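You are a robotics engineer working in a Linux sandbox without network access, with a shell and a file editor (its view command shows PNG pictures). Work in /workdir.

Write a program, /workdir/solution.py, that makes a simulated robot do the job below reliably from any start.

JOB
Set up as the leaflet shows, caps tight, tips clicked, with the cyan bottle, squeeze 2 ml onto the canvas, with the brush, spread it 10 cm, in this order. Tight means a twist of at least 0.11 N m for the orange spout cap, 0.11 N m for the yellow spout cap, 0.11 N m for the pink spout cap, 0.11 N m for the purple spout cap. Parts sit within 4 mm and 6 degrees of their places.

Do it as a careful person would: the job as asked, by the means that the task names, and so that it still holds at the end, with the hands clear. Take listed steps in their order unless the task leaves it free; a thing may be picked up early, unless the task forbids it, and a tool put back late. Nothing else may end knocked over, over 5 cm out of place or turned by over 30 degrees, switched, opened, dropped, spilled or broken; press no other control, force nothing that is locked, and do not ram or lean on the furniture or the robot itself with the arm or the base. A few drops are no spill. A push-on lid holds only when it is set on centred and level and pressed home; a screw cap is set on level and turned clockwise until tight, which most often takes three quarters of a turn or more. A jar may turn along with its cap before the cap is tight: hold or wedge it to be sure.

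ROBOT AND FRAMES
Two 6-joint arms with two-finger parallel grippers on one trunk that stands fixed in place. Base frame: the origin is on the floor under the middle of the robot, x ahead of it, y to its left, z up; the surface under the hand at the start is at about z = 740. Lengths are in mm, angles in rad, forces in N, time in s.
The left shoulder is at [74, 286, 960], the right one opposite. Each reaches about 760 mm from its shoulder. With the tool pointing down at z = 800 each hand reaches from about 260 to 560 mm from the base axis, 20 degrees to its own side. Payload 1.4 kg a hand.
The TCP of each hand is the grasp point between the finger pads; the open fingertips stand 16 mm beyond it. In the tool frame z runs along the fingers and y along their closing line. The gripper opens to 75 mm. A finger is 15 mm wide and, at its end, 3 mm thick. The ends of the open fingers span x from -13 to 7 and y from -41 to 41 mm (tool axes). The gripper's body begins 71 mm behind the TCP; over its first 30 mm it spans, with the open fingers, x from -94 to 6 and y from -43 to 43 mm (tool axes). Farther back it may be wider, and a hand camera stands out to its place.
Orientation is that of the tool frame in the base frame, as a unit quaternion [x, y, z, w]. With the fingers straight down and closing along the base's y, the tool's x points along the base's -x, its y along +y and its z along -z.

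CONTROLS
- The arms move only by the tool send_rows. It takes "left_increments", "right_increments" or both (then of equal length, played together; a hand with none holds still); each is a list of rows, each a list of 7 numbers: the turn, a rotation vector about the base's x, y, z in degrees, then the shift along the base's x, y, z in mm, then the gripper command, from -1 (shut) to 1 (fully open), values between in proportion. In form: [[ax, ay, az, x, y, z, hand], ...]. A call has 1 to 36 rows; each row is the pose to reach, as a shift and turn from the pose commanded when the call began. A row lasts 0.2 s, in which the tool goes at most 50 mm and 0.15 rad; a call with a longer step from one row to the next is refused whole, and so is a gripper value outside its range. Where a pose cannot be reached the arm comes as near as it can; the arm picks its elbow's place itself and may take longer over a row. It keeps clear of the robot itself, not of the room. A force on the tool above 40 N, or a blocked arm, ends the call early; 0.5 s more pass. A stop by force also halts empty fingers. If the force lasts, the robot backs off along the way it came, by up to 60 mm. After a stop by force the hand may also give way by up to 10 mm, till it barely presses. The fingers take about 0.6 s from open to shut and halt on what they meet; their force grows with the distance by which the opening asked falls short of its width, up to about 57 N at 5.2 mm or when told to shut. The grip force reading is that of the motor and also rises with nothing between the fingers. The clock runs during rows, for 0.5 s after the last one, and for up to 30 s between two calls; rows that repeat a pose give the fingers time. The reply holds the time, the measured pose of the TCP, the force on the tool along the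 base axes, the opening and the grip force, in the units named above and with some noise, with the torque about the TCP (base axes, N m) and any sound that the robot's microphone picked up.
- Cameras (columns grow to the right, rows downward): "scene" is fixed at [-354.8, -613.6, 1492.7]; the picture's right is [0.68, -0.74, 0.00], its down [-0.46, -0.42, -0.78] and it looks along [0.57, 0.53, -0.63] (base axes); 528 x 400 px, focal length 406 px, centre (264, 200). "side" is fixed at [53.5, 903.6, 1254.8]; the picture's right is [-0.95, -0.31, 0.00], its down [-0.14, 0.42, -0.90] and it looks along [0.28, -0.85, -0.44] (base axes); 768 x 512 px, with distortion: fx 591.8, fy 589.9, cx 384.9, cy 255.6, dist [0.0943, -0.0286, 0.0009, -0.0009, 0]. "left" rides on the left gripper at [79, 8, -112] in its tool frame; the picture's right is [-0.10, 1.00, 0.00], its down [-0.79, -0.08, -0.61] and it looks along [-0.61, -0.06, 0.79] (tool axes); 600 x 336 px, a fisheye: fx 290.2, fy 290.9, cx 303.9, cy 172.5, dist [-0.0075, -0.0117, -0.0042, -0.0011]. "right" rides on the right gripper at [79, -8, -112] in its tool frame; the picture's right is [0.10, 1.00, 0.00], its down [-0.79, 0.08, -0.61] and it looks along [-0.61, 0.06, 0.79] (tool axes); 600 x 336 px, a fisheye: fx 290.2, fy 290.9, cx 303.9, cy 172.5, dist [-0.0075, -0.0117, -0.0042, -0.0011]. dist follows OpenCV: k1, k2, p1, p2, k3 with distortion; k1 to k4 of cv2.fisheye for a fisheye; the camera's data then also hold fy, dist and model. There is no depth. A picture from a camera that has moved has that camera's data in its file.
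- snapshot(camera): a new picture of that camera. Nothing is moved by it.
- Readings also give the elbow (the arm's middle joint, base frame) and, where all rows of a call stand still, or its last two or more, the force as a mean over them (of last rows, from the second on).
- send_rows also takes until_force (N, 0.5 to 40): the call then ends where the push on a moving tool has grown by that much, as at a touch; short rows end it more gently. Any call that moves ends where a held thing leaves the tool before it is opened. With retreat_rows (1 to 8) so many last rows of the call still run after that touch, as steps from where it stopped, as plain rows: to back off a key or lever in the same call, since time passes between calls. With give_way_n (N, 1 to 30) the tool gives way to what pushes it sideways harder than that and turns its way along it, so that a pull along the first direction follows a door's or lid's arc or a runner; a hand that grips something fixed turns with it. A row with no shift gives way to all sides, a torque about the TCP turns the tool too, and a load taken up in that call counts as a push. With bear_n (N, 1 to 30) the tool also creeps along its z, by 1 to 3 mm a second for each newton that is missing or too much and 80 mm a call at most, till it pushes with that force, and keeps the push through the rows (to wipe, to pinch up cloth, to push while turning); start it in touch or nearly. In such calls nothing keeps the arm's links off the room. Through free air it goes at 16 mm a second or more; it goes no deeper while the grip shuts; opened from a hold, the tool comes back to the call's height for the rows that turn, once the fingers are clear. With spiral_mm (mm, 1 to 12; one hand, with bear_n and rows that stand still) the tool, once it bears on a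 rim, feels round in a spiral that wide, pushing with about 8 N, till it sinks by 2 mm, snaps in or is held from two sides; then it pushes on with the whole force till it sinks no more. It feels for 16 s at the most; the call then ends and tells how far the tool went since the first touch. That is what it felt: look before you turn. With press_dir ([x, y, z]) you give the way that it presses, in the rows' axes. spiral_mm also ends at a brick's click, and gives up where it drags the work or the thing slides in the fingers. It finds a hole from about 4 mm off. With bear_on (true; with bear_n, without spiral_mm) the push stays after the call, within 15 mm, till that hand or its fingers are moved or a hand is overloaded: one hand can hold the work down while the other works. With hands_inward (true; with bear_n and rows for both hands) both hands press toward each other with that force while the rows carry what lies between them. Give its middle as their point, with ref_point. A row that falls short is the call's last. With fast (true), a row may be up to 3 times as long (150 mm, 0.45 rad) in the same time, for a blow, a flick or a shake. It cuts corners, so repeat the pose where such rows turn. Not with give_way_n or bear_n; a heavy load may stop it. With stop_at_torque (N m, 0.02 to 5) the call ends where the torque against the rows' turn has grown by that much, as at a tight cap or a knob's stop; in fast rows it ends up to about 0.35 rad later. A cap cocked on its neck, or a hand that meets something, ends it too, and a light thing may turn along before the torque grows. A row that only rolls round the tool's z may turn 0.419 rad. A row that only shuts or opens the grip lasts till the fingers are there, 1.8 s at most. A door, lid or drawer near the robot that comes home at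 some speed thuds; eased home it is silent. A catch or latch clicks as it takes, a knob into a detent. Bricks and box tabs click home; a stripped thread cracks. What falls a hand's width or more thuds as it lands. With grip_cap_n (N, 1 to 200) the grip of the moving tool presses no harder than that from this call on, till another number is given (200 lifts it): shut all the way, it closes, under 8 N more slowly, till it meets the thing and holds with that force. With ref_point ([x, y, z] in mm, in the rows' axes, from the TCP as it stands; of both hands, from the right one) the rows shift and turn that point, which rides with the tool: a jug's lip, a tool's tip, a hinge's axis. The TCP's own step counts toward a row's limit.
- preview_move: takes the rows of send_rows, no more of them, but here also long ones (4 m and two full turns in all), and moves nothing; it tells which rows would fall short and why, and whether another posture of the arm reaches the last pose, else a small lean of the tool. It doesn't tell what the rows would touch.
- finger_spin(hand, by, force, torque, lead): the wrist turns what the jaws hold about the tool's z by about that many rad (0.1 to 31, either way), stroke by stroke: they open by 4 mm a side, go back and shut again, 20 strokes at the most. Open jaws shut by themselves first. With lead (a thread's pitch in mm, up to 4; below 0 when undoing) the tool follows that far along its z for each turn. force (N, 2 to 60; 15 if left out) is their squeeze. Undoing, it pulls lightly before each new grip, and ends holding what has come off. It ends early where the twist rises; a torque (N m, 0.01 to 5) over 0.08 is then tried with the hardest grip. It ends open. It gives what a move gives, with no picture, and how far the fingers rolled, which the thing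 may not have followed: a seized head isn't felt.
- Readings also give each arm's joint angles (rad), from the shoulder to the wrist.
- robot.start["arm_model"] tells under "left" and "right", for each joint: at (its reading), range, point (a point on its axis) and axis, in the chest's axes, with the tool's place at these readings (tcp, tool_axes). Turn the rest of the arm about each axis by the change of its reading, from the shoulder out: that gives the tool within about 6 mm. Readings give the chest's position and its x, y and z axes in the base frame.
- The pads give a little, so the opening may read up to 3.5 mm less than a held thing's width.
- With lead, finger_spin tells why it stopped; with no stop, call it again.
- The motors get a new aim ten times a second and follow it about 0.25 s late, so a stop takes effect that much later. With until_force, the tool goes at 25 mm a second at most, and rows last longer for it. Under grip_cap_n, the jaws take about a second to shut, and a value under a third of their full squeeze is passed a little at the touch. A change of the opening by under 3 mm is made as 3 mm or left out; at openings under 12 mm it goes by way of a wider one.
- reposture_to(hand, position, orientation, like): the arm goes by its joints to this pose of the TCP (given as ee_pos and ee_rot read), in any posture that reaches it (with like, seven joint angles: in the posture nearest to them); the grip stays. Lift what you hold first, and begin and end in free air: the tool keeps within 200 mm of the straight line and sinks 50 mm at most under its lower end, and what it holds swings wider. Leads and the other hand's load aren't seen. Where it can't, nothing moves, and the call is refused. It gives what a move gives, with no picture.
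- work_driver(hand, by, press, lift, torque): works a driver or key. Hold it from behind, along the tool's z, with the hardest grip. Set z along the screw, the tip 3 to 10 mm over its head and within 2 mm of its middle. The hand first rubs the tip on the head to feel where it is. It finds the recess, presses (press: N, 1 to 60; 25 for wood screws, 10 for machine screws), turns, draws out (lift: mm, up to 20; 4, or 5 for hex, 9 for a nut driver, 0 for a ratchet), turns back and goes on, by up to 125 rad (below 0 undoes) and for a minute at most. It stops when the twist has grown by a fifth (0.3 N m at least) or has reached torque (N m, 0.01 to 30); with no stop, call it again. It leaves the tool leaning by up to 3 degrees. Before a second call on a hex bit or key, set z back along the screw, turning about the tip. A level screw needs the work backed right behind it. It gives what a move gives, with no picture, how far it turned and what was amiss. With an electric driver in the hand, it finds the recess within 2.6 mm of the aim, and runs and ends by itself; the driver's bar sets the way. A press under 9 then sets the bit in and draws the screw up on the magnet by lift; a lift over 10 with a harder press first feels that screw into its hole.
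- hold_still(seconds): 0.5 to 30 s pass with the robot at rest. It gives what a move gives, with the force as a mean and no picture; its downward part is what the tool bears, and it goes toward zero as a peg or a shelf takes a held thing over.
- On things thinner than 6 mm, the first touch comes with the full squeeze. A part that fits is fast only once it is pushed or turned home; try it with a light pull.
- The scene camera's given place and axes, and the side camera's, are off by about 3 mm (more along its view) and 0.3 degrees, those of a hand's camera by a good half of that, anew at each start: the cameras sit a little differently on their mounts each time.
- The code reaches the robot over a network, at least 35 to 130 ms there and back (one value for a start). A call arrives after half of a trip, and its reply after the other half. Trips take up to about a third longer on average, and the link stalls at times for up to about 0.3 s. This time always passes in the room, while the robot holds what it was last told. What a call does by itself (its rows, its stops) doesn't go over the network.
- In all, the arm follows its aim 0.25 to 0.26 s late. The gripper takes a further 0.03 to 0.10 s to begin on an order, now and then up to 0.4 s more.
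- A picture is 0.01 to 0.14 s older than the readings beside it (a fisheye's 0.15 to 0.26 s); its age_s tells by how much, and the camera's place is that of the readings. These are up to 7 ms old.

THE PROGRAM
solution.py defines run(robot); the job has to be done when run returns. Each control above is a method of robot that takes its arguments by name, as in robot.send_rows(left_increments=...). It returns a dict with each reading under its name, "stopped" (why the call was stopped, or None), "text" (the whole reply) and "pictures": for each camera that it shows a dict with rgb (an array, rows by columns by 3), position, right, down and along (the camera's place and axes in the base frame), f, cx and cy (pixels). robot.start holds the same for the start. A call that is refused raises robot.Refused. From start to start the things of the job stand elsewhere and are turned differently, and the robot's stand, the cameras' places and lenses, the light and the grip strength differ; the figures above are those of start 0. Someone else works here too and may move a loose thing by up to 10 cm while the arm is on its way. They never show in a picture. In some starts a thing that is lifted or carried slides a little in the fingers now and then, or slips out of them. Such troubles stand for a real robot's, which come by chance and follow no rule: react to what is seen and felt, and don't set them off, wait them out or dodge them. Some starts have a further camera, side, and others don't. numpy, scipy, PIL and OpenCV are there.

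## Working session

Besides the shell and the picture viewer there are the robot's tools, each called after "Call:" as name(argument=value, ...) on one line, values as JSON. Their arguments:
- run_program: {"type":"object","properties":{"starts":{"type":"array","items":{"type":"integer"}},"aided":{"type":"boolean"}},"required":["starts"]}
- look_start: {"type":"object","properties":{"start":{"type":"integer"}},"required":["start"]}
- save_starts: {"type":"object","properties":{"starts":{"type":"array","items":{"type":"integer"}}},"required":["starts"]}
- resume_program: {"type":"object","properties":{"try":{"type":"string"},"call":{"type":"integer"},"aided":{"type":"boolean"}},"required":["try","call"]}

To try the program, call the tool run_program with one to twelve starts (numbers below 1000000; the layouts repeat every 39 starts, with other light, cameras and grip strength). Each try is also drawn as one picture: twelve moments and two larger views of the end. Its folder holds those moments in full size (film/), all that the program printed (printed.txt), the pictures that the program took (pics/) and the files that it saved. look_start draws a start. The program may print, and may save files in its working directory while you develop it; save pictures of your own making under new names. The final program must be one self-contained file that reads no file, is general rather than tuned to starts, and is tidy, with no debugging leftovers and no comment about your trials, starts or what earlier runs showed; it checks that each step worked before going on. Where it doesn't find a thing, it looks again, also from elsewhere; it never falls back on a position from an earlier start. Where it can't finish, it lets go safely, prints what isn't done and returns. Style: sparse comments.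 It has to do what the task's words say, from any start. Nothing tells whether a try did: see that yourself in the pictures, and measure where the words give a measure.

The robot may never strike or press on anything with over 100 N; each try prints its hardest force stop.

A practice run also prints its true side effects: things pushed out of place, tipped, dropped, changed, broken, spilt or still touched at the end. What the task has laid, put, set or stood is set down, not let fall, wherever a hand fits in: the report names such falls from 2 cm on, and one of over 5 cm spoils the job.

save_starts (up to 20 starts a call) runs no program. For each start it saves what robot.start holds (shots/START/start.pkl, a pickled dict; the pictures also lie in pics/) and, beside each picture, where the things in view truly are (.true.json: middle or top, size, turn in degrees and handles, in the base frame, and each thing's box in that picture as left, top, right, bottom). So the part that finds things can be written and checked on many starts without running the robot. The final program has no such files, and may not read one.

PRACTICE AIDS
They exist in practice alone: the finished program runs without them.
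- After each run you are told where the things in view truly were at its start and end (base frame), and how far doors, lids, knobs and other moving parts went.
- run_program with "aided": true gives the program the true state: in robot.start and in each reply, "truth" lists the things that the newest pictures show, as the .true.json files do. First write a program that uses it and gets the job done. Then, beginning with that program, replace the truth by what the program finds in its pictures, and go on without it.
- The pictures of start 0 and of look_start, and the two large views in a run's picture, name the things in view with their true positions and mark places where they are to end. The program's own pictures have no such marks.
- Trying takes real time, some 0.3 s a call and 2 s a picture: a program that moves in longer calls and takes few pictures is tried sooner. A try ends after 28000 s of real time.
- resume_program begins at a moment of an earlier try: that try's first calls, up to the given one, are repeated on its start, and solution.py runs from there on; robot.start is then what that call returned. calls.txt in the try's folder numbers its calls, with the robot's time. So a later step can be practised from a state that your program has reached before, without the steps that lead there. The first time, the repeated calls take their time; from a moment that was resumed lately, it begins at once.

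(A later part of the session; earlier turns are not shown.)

```bash
cd /workdir/w; ls; wc -l src/*.py; cat src/a_base.py
```

```text
a.png
b.png
build.py
c.png
colors.py
crop.py
d.png
dev.py
devhooks.py
e.png
errfit.py
errs.py
exp1.py
exp2.py
exp3.py
fit1.pkl
full.py
geo.py
kin.py
lag.pkl
lib0.py
mont.py
src
startviews.pkl
t1.py
t10.py
t11.py
t12.py
t13.py
t2.py
t3.py
t4.py
t5.py
t6.py
t7.py
t8.py
t9.py
trayfit.py
truth.py
v005.pkl
x1.py
  234 src/a_base.py
  253 src/b_view.py
  259 src/c_things.py
  139 src/d_arm.py
  218 src/e_world.py
 1103 total
"""Sets up the pour kit as its leaflet shows, squeezes cyan paint onto the canvas and brushes it out.

Lengths are in mm and angles in rad; poses are 4 x 4 matrices in the robot's base frame.
"""
import cv2
import numpy as np
from scipy import ndimage
from scipy.spatial import ConvexHull
from scipy.spatial.distance import cdist
from scipy.spatial.transform import Rotation

cv2.setNumThreads(1)
DEG = np.pi / 180

# The kit. Places on the tray are given from the middle of its four frames, x toward the rack.
TABLE = 740.0
MAT = TABLE + 12.0
RACK_TOP = MAT + 24.0
FRAMES = [(42.0, -105.0), (42.0, 105.0), (-42.0, -105.0), (-42.0, 105.0)]
HOLES = [(129.6, y) for y in (136.0, 68.0, 0.0, -68.0, -136.0)]
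COLOURS = ["orange", "yellow", "pink", "purple"]


class Failed(Exception):
    """A step did not work; the message says how."""


# ---------------------------------------------------------------- geometry

def shift(x, y=0.0, z=0.0):
    x, y, z = np.broadcast_arrays(x, y, z)
    pose = np.tile(np.eye(4), x.shape + (1, 1))
    pose[..., 0, 3], pose[..., 1, 3], pose[..., 2, 3] = x, y, z
    return pose


def turn(axis, angle):
    i, j = {"x": (1, 2), "y": (2, 0), "z": (0, 1)}[axis]
    pose = np.tile(np.eye(4), np.shape(angle) + (1, 1))
    pose[..., i, i] = pose[..., j, j] = np.cos(angle)
    pose[..., j, i], pose[..., i, j] = np.sin(angle), -np.sin(angle)
    return pose


def rigid(position, rotation):
    pose = shift(*np.moveaxis(np.asarray(position, float), -1, 0))
    pose[..., :3, :3] = rotation
    return pose


def inverse(pose):
    back = np.swapaxes(pose[..., :3, :3], -1, -2)
    return rigid(-(back @ pose[..., :3, 3:])[..., 0], back)


def apply(pose, points):
    return np.asarray(points, float) @ np.swapaxes(pose[..., :3, :3], -1, -2) + pose[..., None, :3, 3]


def nudged(pose, step):
    """Shifts a pose by step[:3] and turns it about its own origin by step[3:], both in the outer axes."""
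    step = np.asarray(step, float)
    spin = Rotation.from_rotvec(step[..., 3:].reshape(-1, 3)).as_matrix().reshape(step.shape[:-1] + (3, 3))
    return rigid(pose[..., :3, 3] + step[..., :3], spin @ pose[..., :3, :3])


def difference(a, b):
    """The step that takes pose b to pose a."""
    spin = a[..., :3, :3] @ np.swapaxes(b[..., :3, :3], -1, -2)
    vector = Rotation.from_matrix(spin.reshape(-1, 3, 3)).as_rotvec().reshape(spin.shape[:-1])
    return np.concatenate([a[..., :3, 3] - b[..., :3, 3], vector], -1)


def norm(vector):
    return np.linalg.norm(vector, axis=-1)


def wrap(angle, period=2 * np.pi):
    return (angle + period / 2) % period - period / 2


def heading(pose):
    return np.arctan2(pose[..., 1, 0], pose[..., 0, 0])


def lean(pose):
    return np.arccos(np.clip(pose[..., 2, 2], -1, 1))


def spread(shifts, turns):
    """A covariance for a pose step."""
    return np.diag(np.r_[np.broadcast_to(shifts, 3), np.broadcast_to(turns, 3) * DEG] ** 2)


def grid(*axes):
    return np.stack([a.ravel() for a in np.meshgrid(*axes, indexing="ij")], -1).astype(float)


def hand_pose(position, azimuth, tilt):
    """The fingers close level and point toward the azimuth, tilted up from straight down."""
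    position = np.moveaxis(np.asarray(position, float), -1, 0)
    return shift(*position) @ turn("z", azimuth) @ turn("y", np.pi - np.asarray(tilt))


# ---------------------------------------------------------------- the arms' geometry and its errors

JOINT_LOW = np.array([-1.3, -1.45, 0.5, -1.5, -1.45, -2.02])
JOINT_HIGH = np.array([1.3, 1.98, 2.98, 1.5, 1.45, 2.02])
FLANGE = turn("y", np.pi / 2) @ shift(44.0, 0.0, 166.3)
UPPER_ARM, FOREARM, FOREARM_BEND = 264.0, np.hypot(245.0, 60.0), np.arctan2(60.0, 245.0)
FEET = {"left": shift(60.0, 300.0, 960.0), "right": shift(60.0, -300.0, 960.0)}
MOUNTS = {"left": rigid((78.8, 7.8, -111.9), Rotation.from_quat((-0.21724, -0.23975, 0.70098, 0.63558)).as_matrix()),
          "right": rigid((78.8, -7.8, -113.6), Rotation.from_quat((-0.23938, -0.21736, 0.6357, 0.70095)).as_matrix())}


def links(q):
    """Frames of shoulder, elbow, wrist pitch, wrist yaw and tool, from the arm's foot."""
    shoulder = turn("z", q[..., 0]) @ shift(20.0)
    elbow = shoulder @ turn("y", q[..., 1]) @ shift(0.0, 0.0, UPPER_ARM)
    pitch = elbow @ turn("y", q[..., 2] - np.pi / 2) @ shift(245.0, 0.0, 60.0)
    yaw = pitch @ turn("y", q[..., 3]) @ shift(74.0)
    return shoulder, elbow, pitch, yaw, yaw @ turn("z", q[..., 4]) @ turn("x", q[..., 5]) @ FLANGE


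def solve_joints(pose):
    """Joint angles for a tool pose given from the arm's foot; an arm that is too short comes out stretched."""
    wrist = pose @ inverse(FLANGE)
    x, y, z = np.moveaxis(wrist[..., :3, 3], -1, 0)
    azimuth = np.arctan2(y, x)
    m = turn("z", -azimuth) @ wrist
    pitch = np.arctan2(-m[..., 2, 0], m[..., 0, 0])
    out, up = np.hypot(x, y) - 20.0 - 74.0 * np.cos(pitch), z + 74.0 * np.sin(pitch)
    bend = np.arccos(np.clip((out ** 2 + up ** 2 - UPPER_ARM ** 2 - FOREARM ** 2) / (2 * UPPER_ARM * FOREARM), -1, 1))
    shoulder = np.arctan2(out, up) - np.arctan2(FOREARM * np.sin(bend), UPPER_ARM + FOREARM * np.cos(bend))
    elbow = bend + FOREARM_BEND
    return np.stack([azimuth, shoulder, elbow, wrap(pitch + np.pi / 2 - shoulder - elbow),
                     np.arcsin(np.clip(m[..., 1, 0], -1, 1)), np.arctan2(-m[..., 1, 2], m[..., 1, 1])], -1)


def joint_room(q):
    return np.minimum(q - JOINT_LOW, JOINT_HIGH - q).min(-1)


def gravity_load(q):
    """Rough torque of the arm's own weight on each joint, in N m."""
    shoulder, elbow, pitch, yaw, tool = links(q)
    at = [frame[..., :3, 3] for frame in (shoulder, elbow, pitch, yaw)]
    hand = (tool @ shift(-39.0, 0.0, -86.0))[..., :3, 3]
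    masses = [(1.4, (at[0] + at[1]) / 2), (1.0, (at[1] + at[2]) / 2), (0.9, at[3]), (0.7, hand)]
    axes = [shoulder[..., :3, 1]] * 3 + [yaw[..., :3, 2], tool[..., :3, 2]]
    load = [np.zeros(q.shape[:-1])]
    for k, axis in enumerate(axes):
        j = min(k, 3)
        moment = sum(mass * (place - at[j]) for mass, place in masses[j:])
        load.append(9.81e-3 * (moment[..., 0] * axis[..., 1] - moment[..., 1] * axis[..., 0]))
    return np.stack(load, -1)


class Calibration:
    """A Kalman filter for where the hands and the tray truly are, fed by pictures of the tray.

    Each arm has its joints' offsets, sag under load and play, a shift of its foot and a step of its camera.
    The tray's place and heading come last.
    """
    GUESS = np.r_[np.zeros(6), np.array([0, 0.05, 0.05, 0.3, 0.2, 0.1, 0.09, 0, 0, 0, 0, 0.05]) * DEG, np.zeros(9)]
    DOUBT = np.r_[np.array([1.5, 1.5, 2, 2.5, 2, 3, 0.001, 0.05, 0.08, 0.2, 0.2, 0.2]) * DEG, np.full(6, 0.04 * DEG),
                  np.full(3, 8.0), np.full(3, 1.2), np.full(3, 0.15 * DEG)]
    JITTER = np.array([0.07, 0.05, 0.06, 0.1, 0.1, 0.12]) * DEG
    SCALE = np.r_[DOUBT, DOUBT, 70.0, 90.0, 3 * DEG]

    def __init__(self):
        self.x = np.r_[self.GUESS, self.GUESS, 450.0, 50.0, 0.0]
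        self.covariance = np.diag(self.SCALE ** 2)

    def part(self, side, x=None):
        x = self.x if x is None else x
        return x[..., :27] if side == "left" else x[..., 27:54]

    def tray(self, x=None):
        x = self.x if x is None else x
        return shift(x[..., -3], x[..., -2]) @ turn("z", x[..., -1])

    def mount(self, side, x=None):
        return nudged(MOUNTS[side], self.part(side, x)[..., 21:])

    def foot(self, side, x=None):
        return shift(*np.moveaxis(self.part(side, x)[..., 18:21], -1, 0)) @ FEET[side]

    def joint_error(self, side, q, drift, x=None):
        part = self.part(side, x)
        return part[..., :6] + part[..., 6:12] * gravity_load(q) - part[..., 12:18] * drift

    def tool(self, side, q, drift=0.0, trim=0.0, x=None):
        return self.foot(side, x) @ links(q + self.joint_error(side, q, drift, x) + trim)[-1]

    def motors(self, side, pose, drift=0.0, trim=0.0):
        true = solve_joints(inverse(self.foot(side)) @ pose)
        return true - self.joint_error(side, true - self.part(side)[:6], drift) - trim

    def camera(self, side, q, drift, x):
        """The camera's pose against the tray at x, its derivatives by the state, and its jitter."""
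        x = x + np.vstack([np.zeros(len(x)), np.diag(self.SCALE * 1e-4)])
        poses = self.tray() @ inverse(self.tray(x)) @ self.tool(side, q, drift, x=x) @ self.mount(side, x)
        slope = (difference(poses[1:], poses[0]) / (self.SCALE[:, None] * 1e-4)).T
        joints = self.part(side, slope)[:, :6]
        return poses[0], slope, joints @ np.diag(self.JITTER ** 2) @ joints.T + spread(0.3, 0.04)

    def expect(self, side, q, drift):
        pose, slope, jitter = self.camera(side, q, drift, self.x)
        return pose, slope @ self.covariance @ slope.T + jitter

    def loosen_tray(self, slide, twist):
        self.covariance[-3:, -3:] += np.diag([slide, slide, twist * DEG]) ** 2

    def learn(self, side, q, drift, pose, information, pull):
        """Takes in a sighting: a cost with gradient `pull` and curvature `information` at a camera pose.

        Gives the camera's pose against the updated tray.
        """
        x = self.x
        for _ in range(3):
            expected, slope, jitter = self.camera(side, q, drift, x)
            soften = np.linalg.inv(np.eye(6) + information @ (slope @ self.covariance @ slope.T + jitter))
            gain = self.covariance @ slope.T @ soften
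            x = self.x - gain @ (information @ (difference(expected, pose) + slope @ (self.x - x)) + pull)
        covariance = self.covariance - gain @ information @ slope @ self.covariance
        pose = self.tray(x) @ inverse(self.tray()) @ pose
        self.x, self.covariance = x, (covariance + covariance.T) / 2
        return pose

    def trim(self, side, q, drift, pose):
        """The joints' passing error that explains a measured camera pose."""
        expected, slope, jitter = self.camera(side, q, drift, self.x)
        return self.JITTER ** 2 * (self.part(side, slope)[:, :6].T @ np.linalg.solve(jitter, difference(pose, expected)))
```

```bash
cd /workdir/w; cat src/b_view.py
```

```text
# ---------------------------------------------------------------- pictures

# Hue, its tolerance, and the least vividness.
PAINTS = {"orange": (21, 12, 0.43), "yellow": (49, 12, 0.43), "pink": (331, 22, 0.21), "purple": (268, 20, 0.28),
          "sky": (213, 9, 0.29), "teal": (204, 10, 0.36), "marble": (300, 0, 0)}


def finger_hulls(gap):
    """Convex pieces of the fingers and of their rail, in the tool frame."""
    tip = [(5.5, 0, 16.5), (5.5, 3, 16.5), (-6, 0, 14), (-6, 3, 14)]
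    knee = [(5.5, 0, -11), (5.5, 7.5, -11), (-26, 0, -11), (-26, 5, -11)]
    root = [(5.5, 0, -69), (5.5, 26, -48), (5.5, 26, -69), (-48, 0, -46), (-60, 0, -69), (-60, 26, -69)]
    pieces = [(np.array(piece, float) + (0, gap / 2, 0)) * (1, side, 1)
              for piece in (tip + knee, knee + root) for side in (1, -1)]
    return pieces + [grid((-40, 6), (-44, 44), (-59, -100))]


class View:
    """One picture with its lens, its pose and a mask of the pixels that show the room."""

    def __init__(self, picture, pose=None, doubt=None):
        self.rgb = np.asarray(picture["rgb"])[..., :3]
        self.focal = np.array([picture["f"], picture.get("fy") or picture["f"]], float)
        self.centre = np.array([picture["cx"], picture["cy"]], float)
        self.fisheye = picture.get("model") == "fisheye"
        self.dist = np.zeros(5) if picture.get("dist") is None else np.asarray(picture["dist"], float)
        self.pose = self.stated_pose(picture) if pose is None else pose
        self.doubt = spread(4.0, 0.4) if doubt is None else doubt
        self.clear = np.ones(self.rgb.shape[:2], np.uint8)
        if self.fisheye:
            self.clear = cv2.circle(self.clear * 0, tuple(map(int, self.centre)), int(1.03 * self.focal[0]), 1, -1)
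        self.white = np.percentile(self.rgb[self.clear > 0], 75, axis=0).astype(np.float32) + 1
        self.cache = {}

    @staticmethod
    def stated_pose(picture):
        axes = np.array([picture["right"], picture["down"], picture["along"]], float).T
        return rigid(picture["position"], Rotation.from_matrix(axes).as_matrix())

    @property
    def eye(self):
        return self.pose[:3, 3]

    def project(self, points, pose=None):
        x, y, z = np.moveaxis(apply(inverse(self.pose if pose is None else pose), points), -1, 0)
        k = self.dist
        if self.fisheye:
            radius = np.hypot(x, y) + 1e-9
            angle = np.arctan2(radius, z)
            a2 = np.minimum(angle, 1.2) ** 2
            scale = angle * (1 + a2 * (k[0] + a2 * (k[1] + a2 * (k[2] + a2 * k[3])))) / radius
            u, v = x * scale, y * scale
        else:
            u, v = x / np.maximum(z, 1.0), y / np.maximum(z, 1.0)
            r2 = np.minimum(u * u + v * v, 1.5)
            scale = 1 + r2 * (k[0] + r2 * (k[1] + r2 * k[4]))
            u, v = (u * scale + 2 * k[2] * u * v + k[3] * (r2 + 2 * u * u),
                    v * scale + 2 * k[3] * u * v + k[2] * (r2 + 2 * v * v))
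        return np.stack([u, v], -1) * self.focal + self.centre

    def on_level(self, pixels, z):
        """Where the pixels' rays meet the level z."""
        flat = (np.asarray(pixels, float) - self.centre) / self.focal
        seen = norm(flat)[..., None] + 1e-9
        true, k = seen, self.dist
        for _ in range(6):
            t2 = np.minimum(true, 1.2) ** 2
            true = seen / (1 + t2 * (k[0] + t2 * (k[1] + t2 * (k[2] + t2 * k[3] if self.fisheye else k[4]))))
        angle = true if self.fisheye else np.arctan(true)
        rays = np.concatenate([flat / seen * np.sin(angle), np.cos(angle)], -1) @ self.pose[:3, :3].T
        reach = (z - self.eye[2]) / np.minimum(rays[..., 2:], -1e-3)
        return self.eye + rays * reach

    @staticmethod
    def sample(image, pixels, smooth=True):
        flat = np.clip(pixels, -9e3, 9e3).astype(np.float32).reshape(-1, pixels.shape[-2], 2)
        values = cv2.remap(image, flat[..., 0], flat[..., 1], cv2.INTER_LINEAR if smooth else cv2.INTER_NEAREST)
        return values.reshape(pixels.shape[:-1] + image.shape[2:])

    def sees(self, points):
        return self.sample(self.clear, self.project(points), False) > 0

    def silhouette(self, hulls, grow=0, pose=None):
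        mask = np.zeros_like(self.clear)
        for hull in hulls:
            pixels = np.clip(self.project(hull, pose), -2e3, 2e3)
            cv2.fillConvexPoly(mask, cv2.convexHull(np.round(pixels * 8).astype(np.int32)), 1, shift=3)
        return cv2.dilate(mask, np.ones((2 * grow + 1,) * 2, np.uint8)) if grow else mask

    def balance(self, points):
        """Takes the white balance from points on the bare table; tells whether enough of them were in view."""
        colours = self.sample(self.rgb, self.project(points), False)[self.sees(points)].astype(float)
        colours = colours[(colours.min(1) > 60) & (np.ptp(colours, axis=1) < 0.4 * colours.max(1)) & (colours[:, 0] > 0.95 * colours[:, 2])]
        if len(colours) < 40:
            return False
        unclipped = colours[colours.max(1) < 248]
        logs = np.log(unclipped if len(unclipped) > 15 else colours)
        self.white = (np.exp(np.median(logs - logs[:, 1:2], 0)) * np.median(colours[:, 1])).astype(np.float32)
        self.cache = {}
        return True

    def layer(self, name):
        """Derived images: 'colour' (the table is 1), 'light', 'blue', 'hue', 'vivid', or where a paint shows."""
        if name not in self.cache:
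            if name == "colour":
                value = cv2.GaussianBlur(self.rgb.astype(np.float32), (0, 0), 0.6) / self.white
            elif name == "light":
                value = self.layer("colour").mean(2)
            elif name == "blue":
                colour = self.layer("colour") + 0.06
                value = np.log(colour[..., 2] / colour[..., 0])
            elif name == "hue":
                value = cv2.cvtColor(self.layer("colour"), cv2.COLOR_RGB2HSV)[..., 0]
            elif name == "vivid":
                colour = self.layer("colour")
                value = np.ptp(colour, axis=2) / (colour.max(2) + 0.08)
            elif name == "marble":
                value = cv2.GaussianBlur(self.tint(name), (0, 0), 1.0) / (self.layer("light") + 0.3)
                value = cv2.morphologyEx(np.clip((value - 0.01) / 0.025, 0, 1), cv2.MORPH_CLOSE, np.ones((7, 7), np.uint8))
            elif name == "hollow":
                light = self.layer("light") + 0.05
                shade = np.log(cv2.morphologyEx(light, cv2.MORPH_CLOSE, np.ones((81, 81), np.uint8)) / light)
                value = np.clip(shade / 0.7, 0, 1) * np.clip((0.2 - self.layer("vivid")) / 0.08, 0, 1)
            else:
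                hue, width, vivid = PAINTS[name]
                near = np.clip((width - np.abs(wrap(self.layer("hue") - hue, 360))) / 6 + 0.5, 0, 1)
                value = near * np.clip((self.layer("vivid") - vivid) / 0.12 + 0.5, 0, 1)
            self.cache[name] = value.astype(np.float32)
        return self.cache[name]

    def tint(self, paint):
        """A linear measure of a paint, whose edges stay in place under blur."""
        if paint == "hollow":
            return -0.5 * self.layer("light")
        weights = np.cos((PAINTS[paint][0] - np.array([0, 120, 240])) * DEG) / 1.5
        return self.layer("colour") @ weights.astype(np.float32)

    def profiles(self, image, pixels, normals, reach):
        """Samples across edges at every half pixel; also tells which samples are clear."""
        steps = np.arange(-reach, reach + 0.1, 0.5)
        line = pixels[:, None] + steps[:, None] * normals[:, None]
        return steps, self.sample(image, line), self.sample(self.clear, line, False) > 0


def peaks(score, steps):
    """The place and height of each row's maximum, and whether it is a true peak."""
    rows = np.arange(len(score))
    best = score[:, 1:-1].argmax(1) + 1
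    a, b, c = score[rows, best - 1], score[rows, best], score[rows, best + 1]
    place = steps[best] + np.clip(0.25 * (a - c) / np.minimum(a - 2 * b + c, -1e-9), -0.5, 0.5)
    return place, b, (b >= a) & (b >= c)


def robust(residual, scale):
    return 1 / (1 + (residual / scale) ** 2)


# ---------------------------------------------------------------- the tray as a landmark

def tray_lines():
    """Points on the tray's lines, the way across each line, and its kind: frame, mat's edge, hole, rack's back."""
    rows = []
    for x, y in FRAMES:
        for side, along in grid((1, -1), np.linspace(-16, 16, 5)):
            rows += [(x + side * 25.15, y + along, MAT + 3, 1, 0, 0), (x + along, y + side * 25.15, MAT + 3, 0, 1, 0)]
    rows += [(-76.8, y, MAT, 1, 0, 1) for y in np.linspace(-150, 150, 24)]
    rows += [(x, side * 165.2, MAT, 0, -side, 1) for x, side in grid(np.linspace(-65, 70, 12), (1, -1))]
    for x, y in HOLES:
        for angle in np.arange(20) * np.pi / 10:
            c, s = np.cos(angle), np.sin(angle)
            rows.append((x + 22.7 * c, y + 22.7 * s, RACK_TOP, c, s, 2))
    rows += [(166.9, y, RACK_TOP, 1, 0, 3) for y in np.linspace(-160, 160, 24)]
    rows += [(x, side * 175.1, RACK_TOP, 0, side, 3) for x, side in grid(np.linspace(103, 158, 6), (1, -1))]
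    rows = np.array(rows)
    return rows[:, :3], np.c_[rows[:, 3:5], np.zeros(len(rows))], rows[:, 5].astype(int)


TRAY_POINTS, TRAY_ACROSS, TRAY_KINDS = tray_lines()
BARE_TABLE = np.vstack([grid(np.arange(-150, 280, 15), np.arange(-600, -200, 15), [TABLE]),
                        grid(np.arange(-170, 0, 15), np.arange(190, 480, 15), [TABLE]),
                        grid(np.arange(-180, -100, 15), np.arange(-200, 190, 15), [TABLE])])


def tray_match(view, tray, cameras, hidden):
    """How much the picture looks like the tray from each of the camera poses."""
    if "tray" not in view.cache:
        light, blue = view.layer("light"), view.layer("blue")
        dark = cv2.morphologyEx(light, cv2.MORPH_CLOSE, np.ones((25, 25), np.uint8)) - light
        view.cache["tray"] = [cv2.GaussianBlur(image * view.clear * (1 - hidden), (0, 0), 1.5)
                              for image in (dark, np.clip(blue, -0.3, 0.25))]
    dark, blue = view.cache["tray"]
    terms = [(dark, TRAY_POINTS[TRAY_KINDS == 0][::3], 3.0), (dark, np.c_[HOLES, np.full(5, RACK_TOP)], 0.7),
             (blue, grid(np.linspace(-68, 68, 5), np.linspace(-155, 155, 9), [MAT]), 1.5),
             (blue, grid((101, 160), np.linspace(-165, 165, 14), [RACK_TOP]), -1.0)]
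    return sum(weight * view.sample(image, view.project(apply(tray, points), cameras)).mean(-1)
               for image, points, weight in terms)


def search(score, covariance, count=800, rounds=8):
    """Cross-entropy search for the step with the best score."""
    rng = np.random.default_rng(0)
    mean, scale = np.zeros(len(covariance)), covariance * 2.0
    precision = np.linalg.inv(covariance)
    for _ in range(rounds):
        steps = rng.multivariate_normal(mean, scale, count)
        value = score(steps) - 0.004 * ((steps @ precision) * steps).sum(1)
        best = steps[np.argsort(-value)[:count // 8]]
        mean, scale = best.mean(0), 0.3 * scale + 0.7 * np.cov(best.T)
    return mean


def tray_edges(view, pose, tray, reach, hidden):
    points, across = apply(tray, TRAY_POINTS), TRAY_ACROSS @ tray[:3, :3].T
    pixels = view.project(points, pose)
    along = view.project(points + np.cross(across, (0, 0, 1)), pose) - pixels
    normals = along[:, ::-1] * (1, -1) / (norm(along)[:, None] + 1e-9)
    width = (normals * (view.project(points + across, pose) - pixels)).sum(1)
    normals *= np.sign(width)[:, None]
    steps, light, clear = view.profiles(view.layer("light"), pixels, normals, reach + 3)
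    blue = view.profiles(view.layer("blue"), pixels, normals, reach + 3)[1]
    ridge = np.clip(6 * np.abs(width), 3.0, 8.0).mean()
    kinds = TRAY_KINDS[:, None]
    score = np.select([kinds == 0, kinds == 2], [ndimage.gaussian_filter1d(light, ridge, order=2) * ridge ** 2,
                                                 ndimage.gaussian_filter1d(light, 1.5, order=1) * 2],
                      ndimage.gaussian_filter1d(blue, 1.5, order=1) * 2)
    offset, height, good = peaks(score[:, 5:-5], steps[5:-5])
    visible = clear.all(1) & (np.abs(width) > 0.15)
    if hidden is not None:
        visible &= view.sample(hidden, pixels, False) == 0
    good &= visible & (height > 0.025)
    return points[good], (pixels + offset[:, None] * normals)[good], normals[good], visible.sum()


def fit_camera(view, tray, start=None, hidden=None, reaches=(5, 3, 2)):
    """Refines a view's pose on the tray's lines. Gives pose, information, pull and the share of lines that fit."""
    pose = view.pose if start is None else start
    precision = np.linalg.inv(view.doubt)
    probes = np.diag([0.01] * 3 + [1e-4] * 3)
    for reach in reaches:
        points, pixels, normals, visible = tray_edges(view, pose, tray, reach, hidden)
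        if visible < 30:
            return None
        for _ in range(3):
            poses = nudged(pose, np.vstack([np.zeros(6), probes]))
            residuals = ((view.project(points, poses) - pixels) * normals).sum(-1)
            residual, slope = residuals[0], (residuals[1:] - residuals[0]).T / probes.diagonal()
            weight = robust(residual, 0.22 * reach) / 0.7 ** 2
            information, pull = slope.T @ (slope * weight[:, None]), slope.T @ (weight * residual)
            step = -np.linalg.solve(information + precision, pull + precision @ difference(pose, view.pose))
            pose, pull = nudged(pose, step), pull + information @ step
    return pose, information, pull, (np.abs(residual) < 0.6).sum() / visible
```

```bash
cd /workdir/w; cat src/c_things.py
```

```text
# ---------------------------------------------------------------- things

class Piece:
    """A convex body. Its paint names the layer that shows its outline; an inlay is a mark on another piece."""

    def __init__(self, points, paint=None, inlay=False):
        self.points, self.paint, self.inlay = np.asarray(points, float), paint, inlay
        self.planes = np.unique(ConvexHull(self.points).equations.round(5), axis=0)


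def drum(low, low_radius, high, high_radius, paint=None, inlay=False):
    angle = np.arange(24) * np.pi / 12
    rings = [np.c_[r * np.cos(angle), r * np.sin(angle), np.full(24, z)] for z, r in ((low, low_radius), (high, high_radius))]
    return Piece(np.vstack(rings), paint, inlay)


def block(xs, ys, zs, paint=None):
    return Piece(grid(*(np.linspace(a, b, 2 + int(abs(b - a) // 40)) for a, b in (xs, ys)), zs), paint)


def oval_bar(sections, paint):
    angle = np.arange(12) * np.pi / 6
    return Piece(np.vstack([np.c_[np.full(12, x), wide * np.cos(angle), 7.5 + thick * np.sin(angle)]
                            for x, wide, thick in sections]), paint)


def pieces_of(kind, paint):
    """A thing's origin is under its middle; that of the brush is under its neck, with x toward the bristles."""
    if kind == "riser":
        return [Piece(np.vstack([grid((-half, half), (-half, half), [z]) for half, z in ((22.5, 0), (17.5, 55), (17, 60))]), paint)]
    if kind == "bottle":
        return [drum(0, 22, 80, 22, paint), drum(80, 22, 91, 13.5, paint), drum(91, 13.5, 95, 13.5, paint),
                drum(95, 11.8, 110, 11.8), drum(109.5, 9.5, 110, 9.5, paint, True)]
    if kind == "cap":
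        return [drum(0, 16, 13, 16, paint), drum(13, 7.2, 27, 6, paint), drum(27, 3.6, 40, 2.2, paint)]
    if kind == "tip":
        return [drum(0, 6.5, 15, 6.3, paint), drum(15, 6.3, 19, 3.5, paint)]
    if kind == "cup":
        return [drum(0, 20, 59.5, 25), drum(59, 23.5, 59.6, 23.5, paint, True)]
    if kind == "squeeze bottle":
        return [drum(0, 21, 84, 21, paint), drum(84, 21, 110, 19), drum(110, 16, 128, 16), drum(128, 4.5, 158, 2)]
    if kind == "canvas":
        return [block((-63.5, 63.5), (-127, 127), (0, 18), paint)]
    if kind == "brush":
        return [oval_bar([(-88, 4, 3), (-84, 8.5, 5), (-74, 11, 6), (-55, 12.2, 6.5), (-35, 11.2, 6.3), (0, 8.2, 5.5)], paint),
                oval_bar([(0, 8.2, 5.5), (34, 18.5, 6.5)], paint), oval_bar([(34, 20, 7.5), (70, 20, 7.5)], "yellow"),
                block((70, 122), (-19.5, 19.5), (2, 13))]
    if kind == "stand":
        return [block((-50, 50), (-70, 70), (0, 50))]
    return [block((-87, 167), (-175, 175), (TABLE, MAT)), block((95, 167), (-175, 175), (MAT, RACK_TOP))]


class Thing:
    """A part of the kit. It rides on its carrier (the tray, a hand or another thing), if it has one."""

    def __init__(self, name, kind, paint=None, pieces=None):
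        self.name, self.kind, self.paint = name, kind, paint
        self.pieces = pieces or pieces_of(kind, paint)
        self.points = np.vstack([piece.points for piece in self.pieces])
        self.middle = (self.points.min(0) + self.points.max(0)) / 2
        self.radius = norm(self.points - self.middle).max()
        self.carrier, self.local, self.doubt = None, None, None
        self.fold = {"riser": 4, "canvas": 1, "brush": 1}.get(kind, 36)
        self.lost = True

    @property
    def pose(self):
        return self.local if self.carrier is None or self.local is None else self.carrier.pose @ self.local

    def put(self, pose, carrier=None):
        self.carrier, self.local = carrier, pose if carrier is None else inverse(carrier.pose) @ pose

    def rides_on(self, other):
        return self.carrier is other or isinstance(self.carrier, Thing) and self.carrier.rides_on(other)

    def hulls(self):
        return [apply(self.pose, piece.points) for piece in self.pieces]

    def balls(self):
        """Rows of centre and radius that roughly fill the thing."""
        low, high = self.points.min(0), self.points.max(0)
        counts = (high - low) // 44 * 2 + 1 + 2 * (np.arange(3) == 2)
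        centres = low + (grid(*map(np.arange, counts)) + 0.5) / counts * (high - low)
        return np.c_[centres, np.maximum(-self.distance(centres, np.eye(4)), 0) + 6]

    def distance(self, points, pose=None):
        """How far points lie outside the thing; too little near its corners, and only rough when far."""
        local = apply(inverse(self.pose if pose is None else pose), points)
        distance = norm(local - np.clip(local, self.points.min(0), self.points.max(0)))
        near = distance < 60
        inside = np.min([(local[near] @ piece.planes[:, :3].T + piece.planes[:, 3]).max(-1) for piece in self.pieces], 0)
        distance[near] = np.where(distance[near] > 0, np.maximum(inside, distance[near]), inside)
        return distance


def pierces(piece, eye, targets, grow, beyond):
    """Whether the rays from the eye to the targets (and on past them, with `beyond`) pass through a piece."""
    height = piece.planes[:, :3] @ eye + piece.planes[:, 3] - grow
    rate = (targets - eye) @ piece.planes[:, :3].T + 1e-12
    enter = np.where(rate < 0, -height / rate, 0.0).max(1)
    return (enter < np.where(rate > 0, -height / rate, np.inf).min(1)) & ((enter < 1) | beyond)


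def outline(view, thing, pose, others=(), spacing=2.5):
    """Visible stretches of a thing's painted outline: (paint, points, outward normals, depth of paint) for each."""
    eye = apply(inverse(pose), view.eye)[0]
    distance = norm(thing.middle - eye)
    ahead = (thing.middle - eye) / distance
    across = np.linalg.svd(ahead[None])[2][1:]
    pixel = distance / view.focal[0]
    near = []
    for other in others:
        there = inverse(other.pose) @ pose
        offset = apply(inverse(there), other.middle)[0] - eye
        if other is not thing and norm(np.cross(offset, ahead)) < other.radius + thing.radius * max(offset @ ahead / distance, 1):
            near += [(piece, there, piece.paint) for piece in other.pieces if not piece.inlay]
    stretches = []
    for piece in thing.pieces:
        depth = (piece.points - eye) @ ahead
        if piece.paint is None or depth.min() < 10 or piece.inlay and eye[2] - piece.points[0, 2] < 0.3 * distance:
            continue
        flat = ((piece.points - eye) @ across.T / depth[:, None] * distance).astype(np.float32)
        order = cv2.convexHull(flat, returnPoints=False)[:, 0]
        corners, loop = piece.points[np.r_[order, order[0]]], flat[np.r_[order, order[0]]]
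        length = np.r_[0, np.cumsum(norm(np.diff(loop, axis=0)))]
        count = int(np.clip(length[-1] / pixel / spacing, 10, 80))
        at = (np.arange(count) + 0.5) / count * length[-1]
        points = np.stack([np.interp(at, length, c) for c in corners.T], 1)
        normals = np.cross(np.diff(corners, axis=0)[np.searchsorted(length, at) - 1], points - eye)
        normals *= np.sign((normals * (points - piece.points.mean(0))).sum(1))[:, None] / (norm(normals)[:, None] + 1e-9)
        outside = points + normals * pixel * 1.5
        shown = view.sees(apply(pose, outside)) & view.sees(apply(pose, points - normals * pixel * 1.5))
        for other in thing.pieces:
            if other is not piece and not other.inlay and not piece.inlay:
                shown &= ~pierces(other, eye, outside, 0.0, True)
        for other, there, paint in near:
            shown &= ~pierces(other, apply(there, eye)[0], apply(there, points + (eye - points) * 4 / distance),
                              0.5 * pixel, paint == piece.paint)
        if shown.any():
            width = 2 * cv2.contourArea(loop) / length[-1]
            stretches.append((piece.paint, points[shown], normals[shown], np.clip(0.35 * width, 1.5 * pixel, 12 * pixel)))
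    return stretches


def contrast(view, stretches, poses):
    """The summed step of paint across an outline at each pose, and the number of its points."""
    total, count = np.zeros(poses.shape[:-2]), 0
    for paint, points, normals, depth in stretches:
        pairs = view.project(apply(poses, np.vstack([points - normals * depth, points + normals * depth * 0.8])))
        inner, outer = np.split(view.sample(view.layer(paint), pairs), 2, -1)
        total, count = total + (inner - outer).sum(-1), count + len(points)
    return total, count


def likeness(thing, pose, views, others):
    """How well the pictures show a thing at a pose (up to 1), and on how many outline points that rests."""
    scores = np.array([contrast(view, outline(view, thing, pose, others), pose) for view in views], float)
    return scores[:, 0].sum() / max(scores[:, 1].sum(), 1), scores[:, 1].sum()


def thing_edges(view, thing, pose, others, reach):
    found = []
    for paint, points, normals, _ in outline(view, thing, pose, others):
        pixels = view.project(apply(pose, points))
        outward = view.project(apply(pose, points + normals)) - pixels
        outward /= norm(outward)[:, None] + 1e-9
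        steps, share, clear = view.profiles(view.layer(paint), pixels, outward, reach + 2.5)
        if reach > 2.5 and paint != "hollow":
            offset, height, good = peaks(-ndimage.gaussian_filter1d(share, 2.0, order=1)[:, 4:-4], steps[4:-4])
            good &= height > 0.06
        else:
            tint = view.profiles(view.tint(paint), pixels, outward, reach + 2.5)[1]
            offset, height, good = peaks(-ndimage.gaussian_filter1d(tint, 1.5, order=1)[:, 4:-4], steps[4:-4])
            good &= (share[:, :6].max(1) - share[:, -4:].min(1) > (0.1 if paint == "hollow" else 0.45))
        good &= clear[np.arange(len(good)), np.searchsorted(steps, offset + 1.5)]
        found.append(np.c_[points, pixels + offset[:, None] * outward, outward][good])
    return np.vstack(found + [np.zeros((0, 7))])


def fit_thing(thing, guess, doubt, views, others, start=None, reaches=(6, 3, 2)):
    """Refines a pose on the outlines in the views; gives the pose and its covariance."""
    pose, prior = guess if start is None else start, np.linalg.inv(doubt)
    probes = np.diag([0.01] * 3 + [1e-4] * 3)
    curvature = prior
    for reach in reaches:
        sightings = [(view, thing_edges(view, thing, pose, others, reach)) for view in views]
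        for _ in range(3):
            curvature, pull = prior, prior @ difference(pose, guess)
            poses = nudged(pose, np.vstack([np.zeros(6), probes]))
            for view, edges in sightings:
                if len(edges) < 6:
                    continue
                residuals = ((view.project(apply(poses, edges[:, :3])) - edges[:, 3:5]) * edges[:, 5:]).sum(-1)
                # The seventh unknown is the outline's growth by blur and shading.
                slope = np.c_[(residuals[1:] - residuals[0]).T / probes.diagonal(), np.ones(len(edges))]
                weighted = slope.T * robust(residuals[0], 0.35 * reach) / 0.7 ** 2
                lever = np.eye(6)
                lever[:3, 3:] = np.cross(pose[:3, 3] - view.eye, np.eye(3))
                slack = np.diag([0.0] * 6 + [0.35 ** 2])
                slack[:6, :6] = lever @ view.doubt @ lever.T
                weighted = np.linalg.solve(np.eye(7) + weighted @ slope @ slack, weighted)[:6]
                curvature, pull = curvature + weighted @ slope[:, :6], pull + weighted @ residuals[0]
            pose = nudged(pose, -np.linalg.solve(curvature, pull))
    return pose, np.linalg.inv(curvature)


def resting(thing, slide):
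    """The doubt of a thing that stands on a known level."""
    return spread((slide, slide, 0.3), (0.05, 0.05, 0.01 if thing.fold > 4 else 2 * slide))


HEADINGS = {"riser": np.arange(0, 90, 15), "canvas": np.arange(-30, 31, 6), "brush": np.arange(0, 360, 10)}


def candidates(thing, view, level, others):
    """Places where a blob of the thing's paint might be the thing, as (place, radius of doubt)."""
    mask = (view.layer(thing.paint) > 0.6) & (view.clear > 0)
    mask &= view.silhouette([hull for other in others if other is not thing
                             and (other.paint == thing.paint or other.kind not in ("riser", "bottle", "cap", "tip"))
                             for hull in other.hulls()], 2) == 0
    mask = cv2.morphologyEx(mask.astype(np.uint8), cv2.MORPH_OPEN, np.ones((2, 2), np.uint8))
    painted = np.vstack([piece.points for piece in thing.pieces if piece.paint == thing.paint])
    _, _, stats, centres = cv2.connectedComponentsWithStats(mask)
    for area, centre in zip(stats[1:, 4], centres[1:]):
        place = view.on_level(centre, level + (painted[:, 2].min() + painted[:, 2].max()) / 2)
        if area >= 10 and norm(place - view.eye) < 900:
            pixels = view.project(painted + (place[0], place[1], level))
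            ratio = area / max(cv2.contourArea(cv2.convexHull(pixels.astype(np.float32))), 1.0)
            if 0.2 < ratio < 3.5:
                yield place, 5 + thing.radius * (0.5 if 0.6 < ratio < 1.3 else 0.9)


def find(thing, views, level, others, allowed):
    """The best sighting of a thing that stands on a level, as (likeness, pose, covariance); None if there is none."""
    best, tried, steps = None, [], grid(*[np.linspace(-1, 1, 15)] * 2)
    for view in views:
        for place, radius in candidates(thing, view, level, others):
            if not allowed(place) or any(norm(place[:2] - old) < 0.5 * thing.radius for old in tried):
                continue
            options = []
            for angle in HEADINGS.get(thing.kind, [0]):
                pose = shift(place[0], place[1], level) @ turn("z", angle * DEG)
                poses = shift(*(steps * radius).T) @ pose
                total, count = contrast(view, outline(view, thing, pose, others, 5.0), poses)
                options.append((total.max() / (count + 3), poses[total.argmax()]))
            score, pose = max(options, key=lambda option: option[0])
            if score < 0.25:
                continue
            pose = fit_thing(thing, pose, resting(thing, 10.0), [view], others, reaches=(8, 4))[0]
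            pose, covariance = fit_thing(thing, pose, resting(thing, 10.0), views, others)
            score, count = likeness(thing, pose, views, others)
            if score > 0.3:
                tried.append(pose[:2, 3])
            score *= count / (count + 5)
            if allowed(pose[:3, 3]) and (best is None or score > best[0]):
                best = score, pose, covariance
    return best
```

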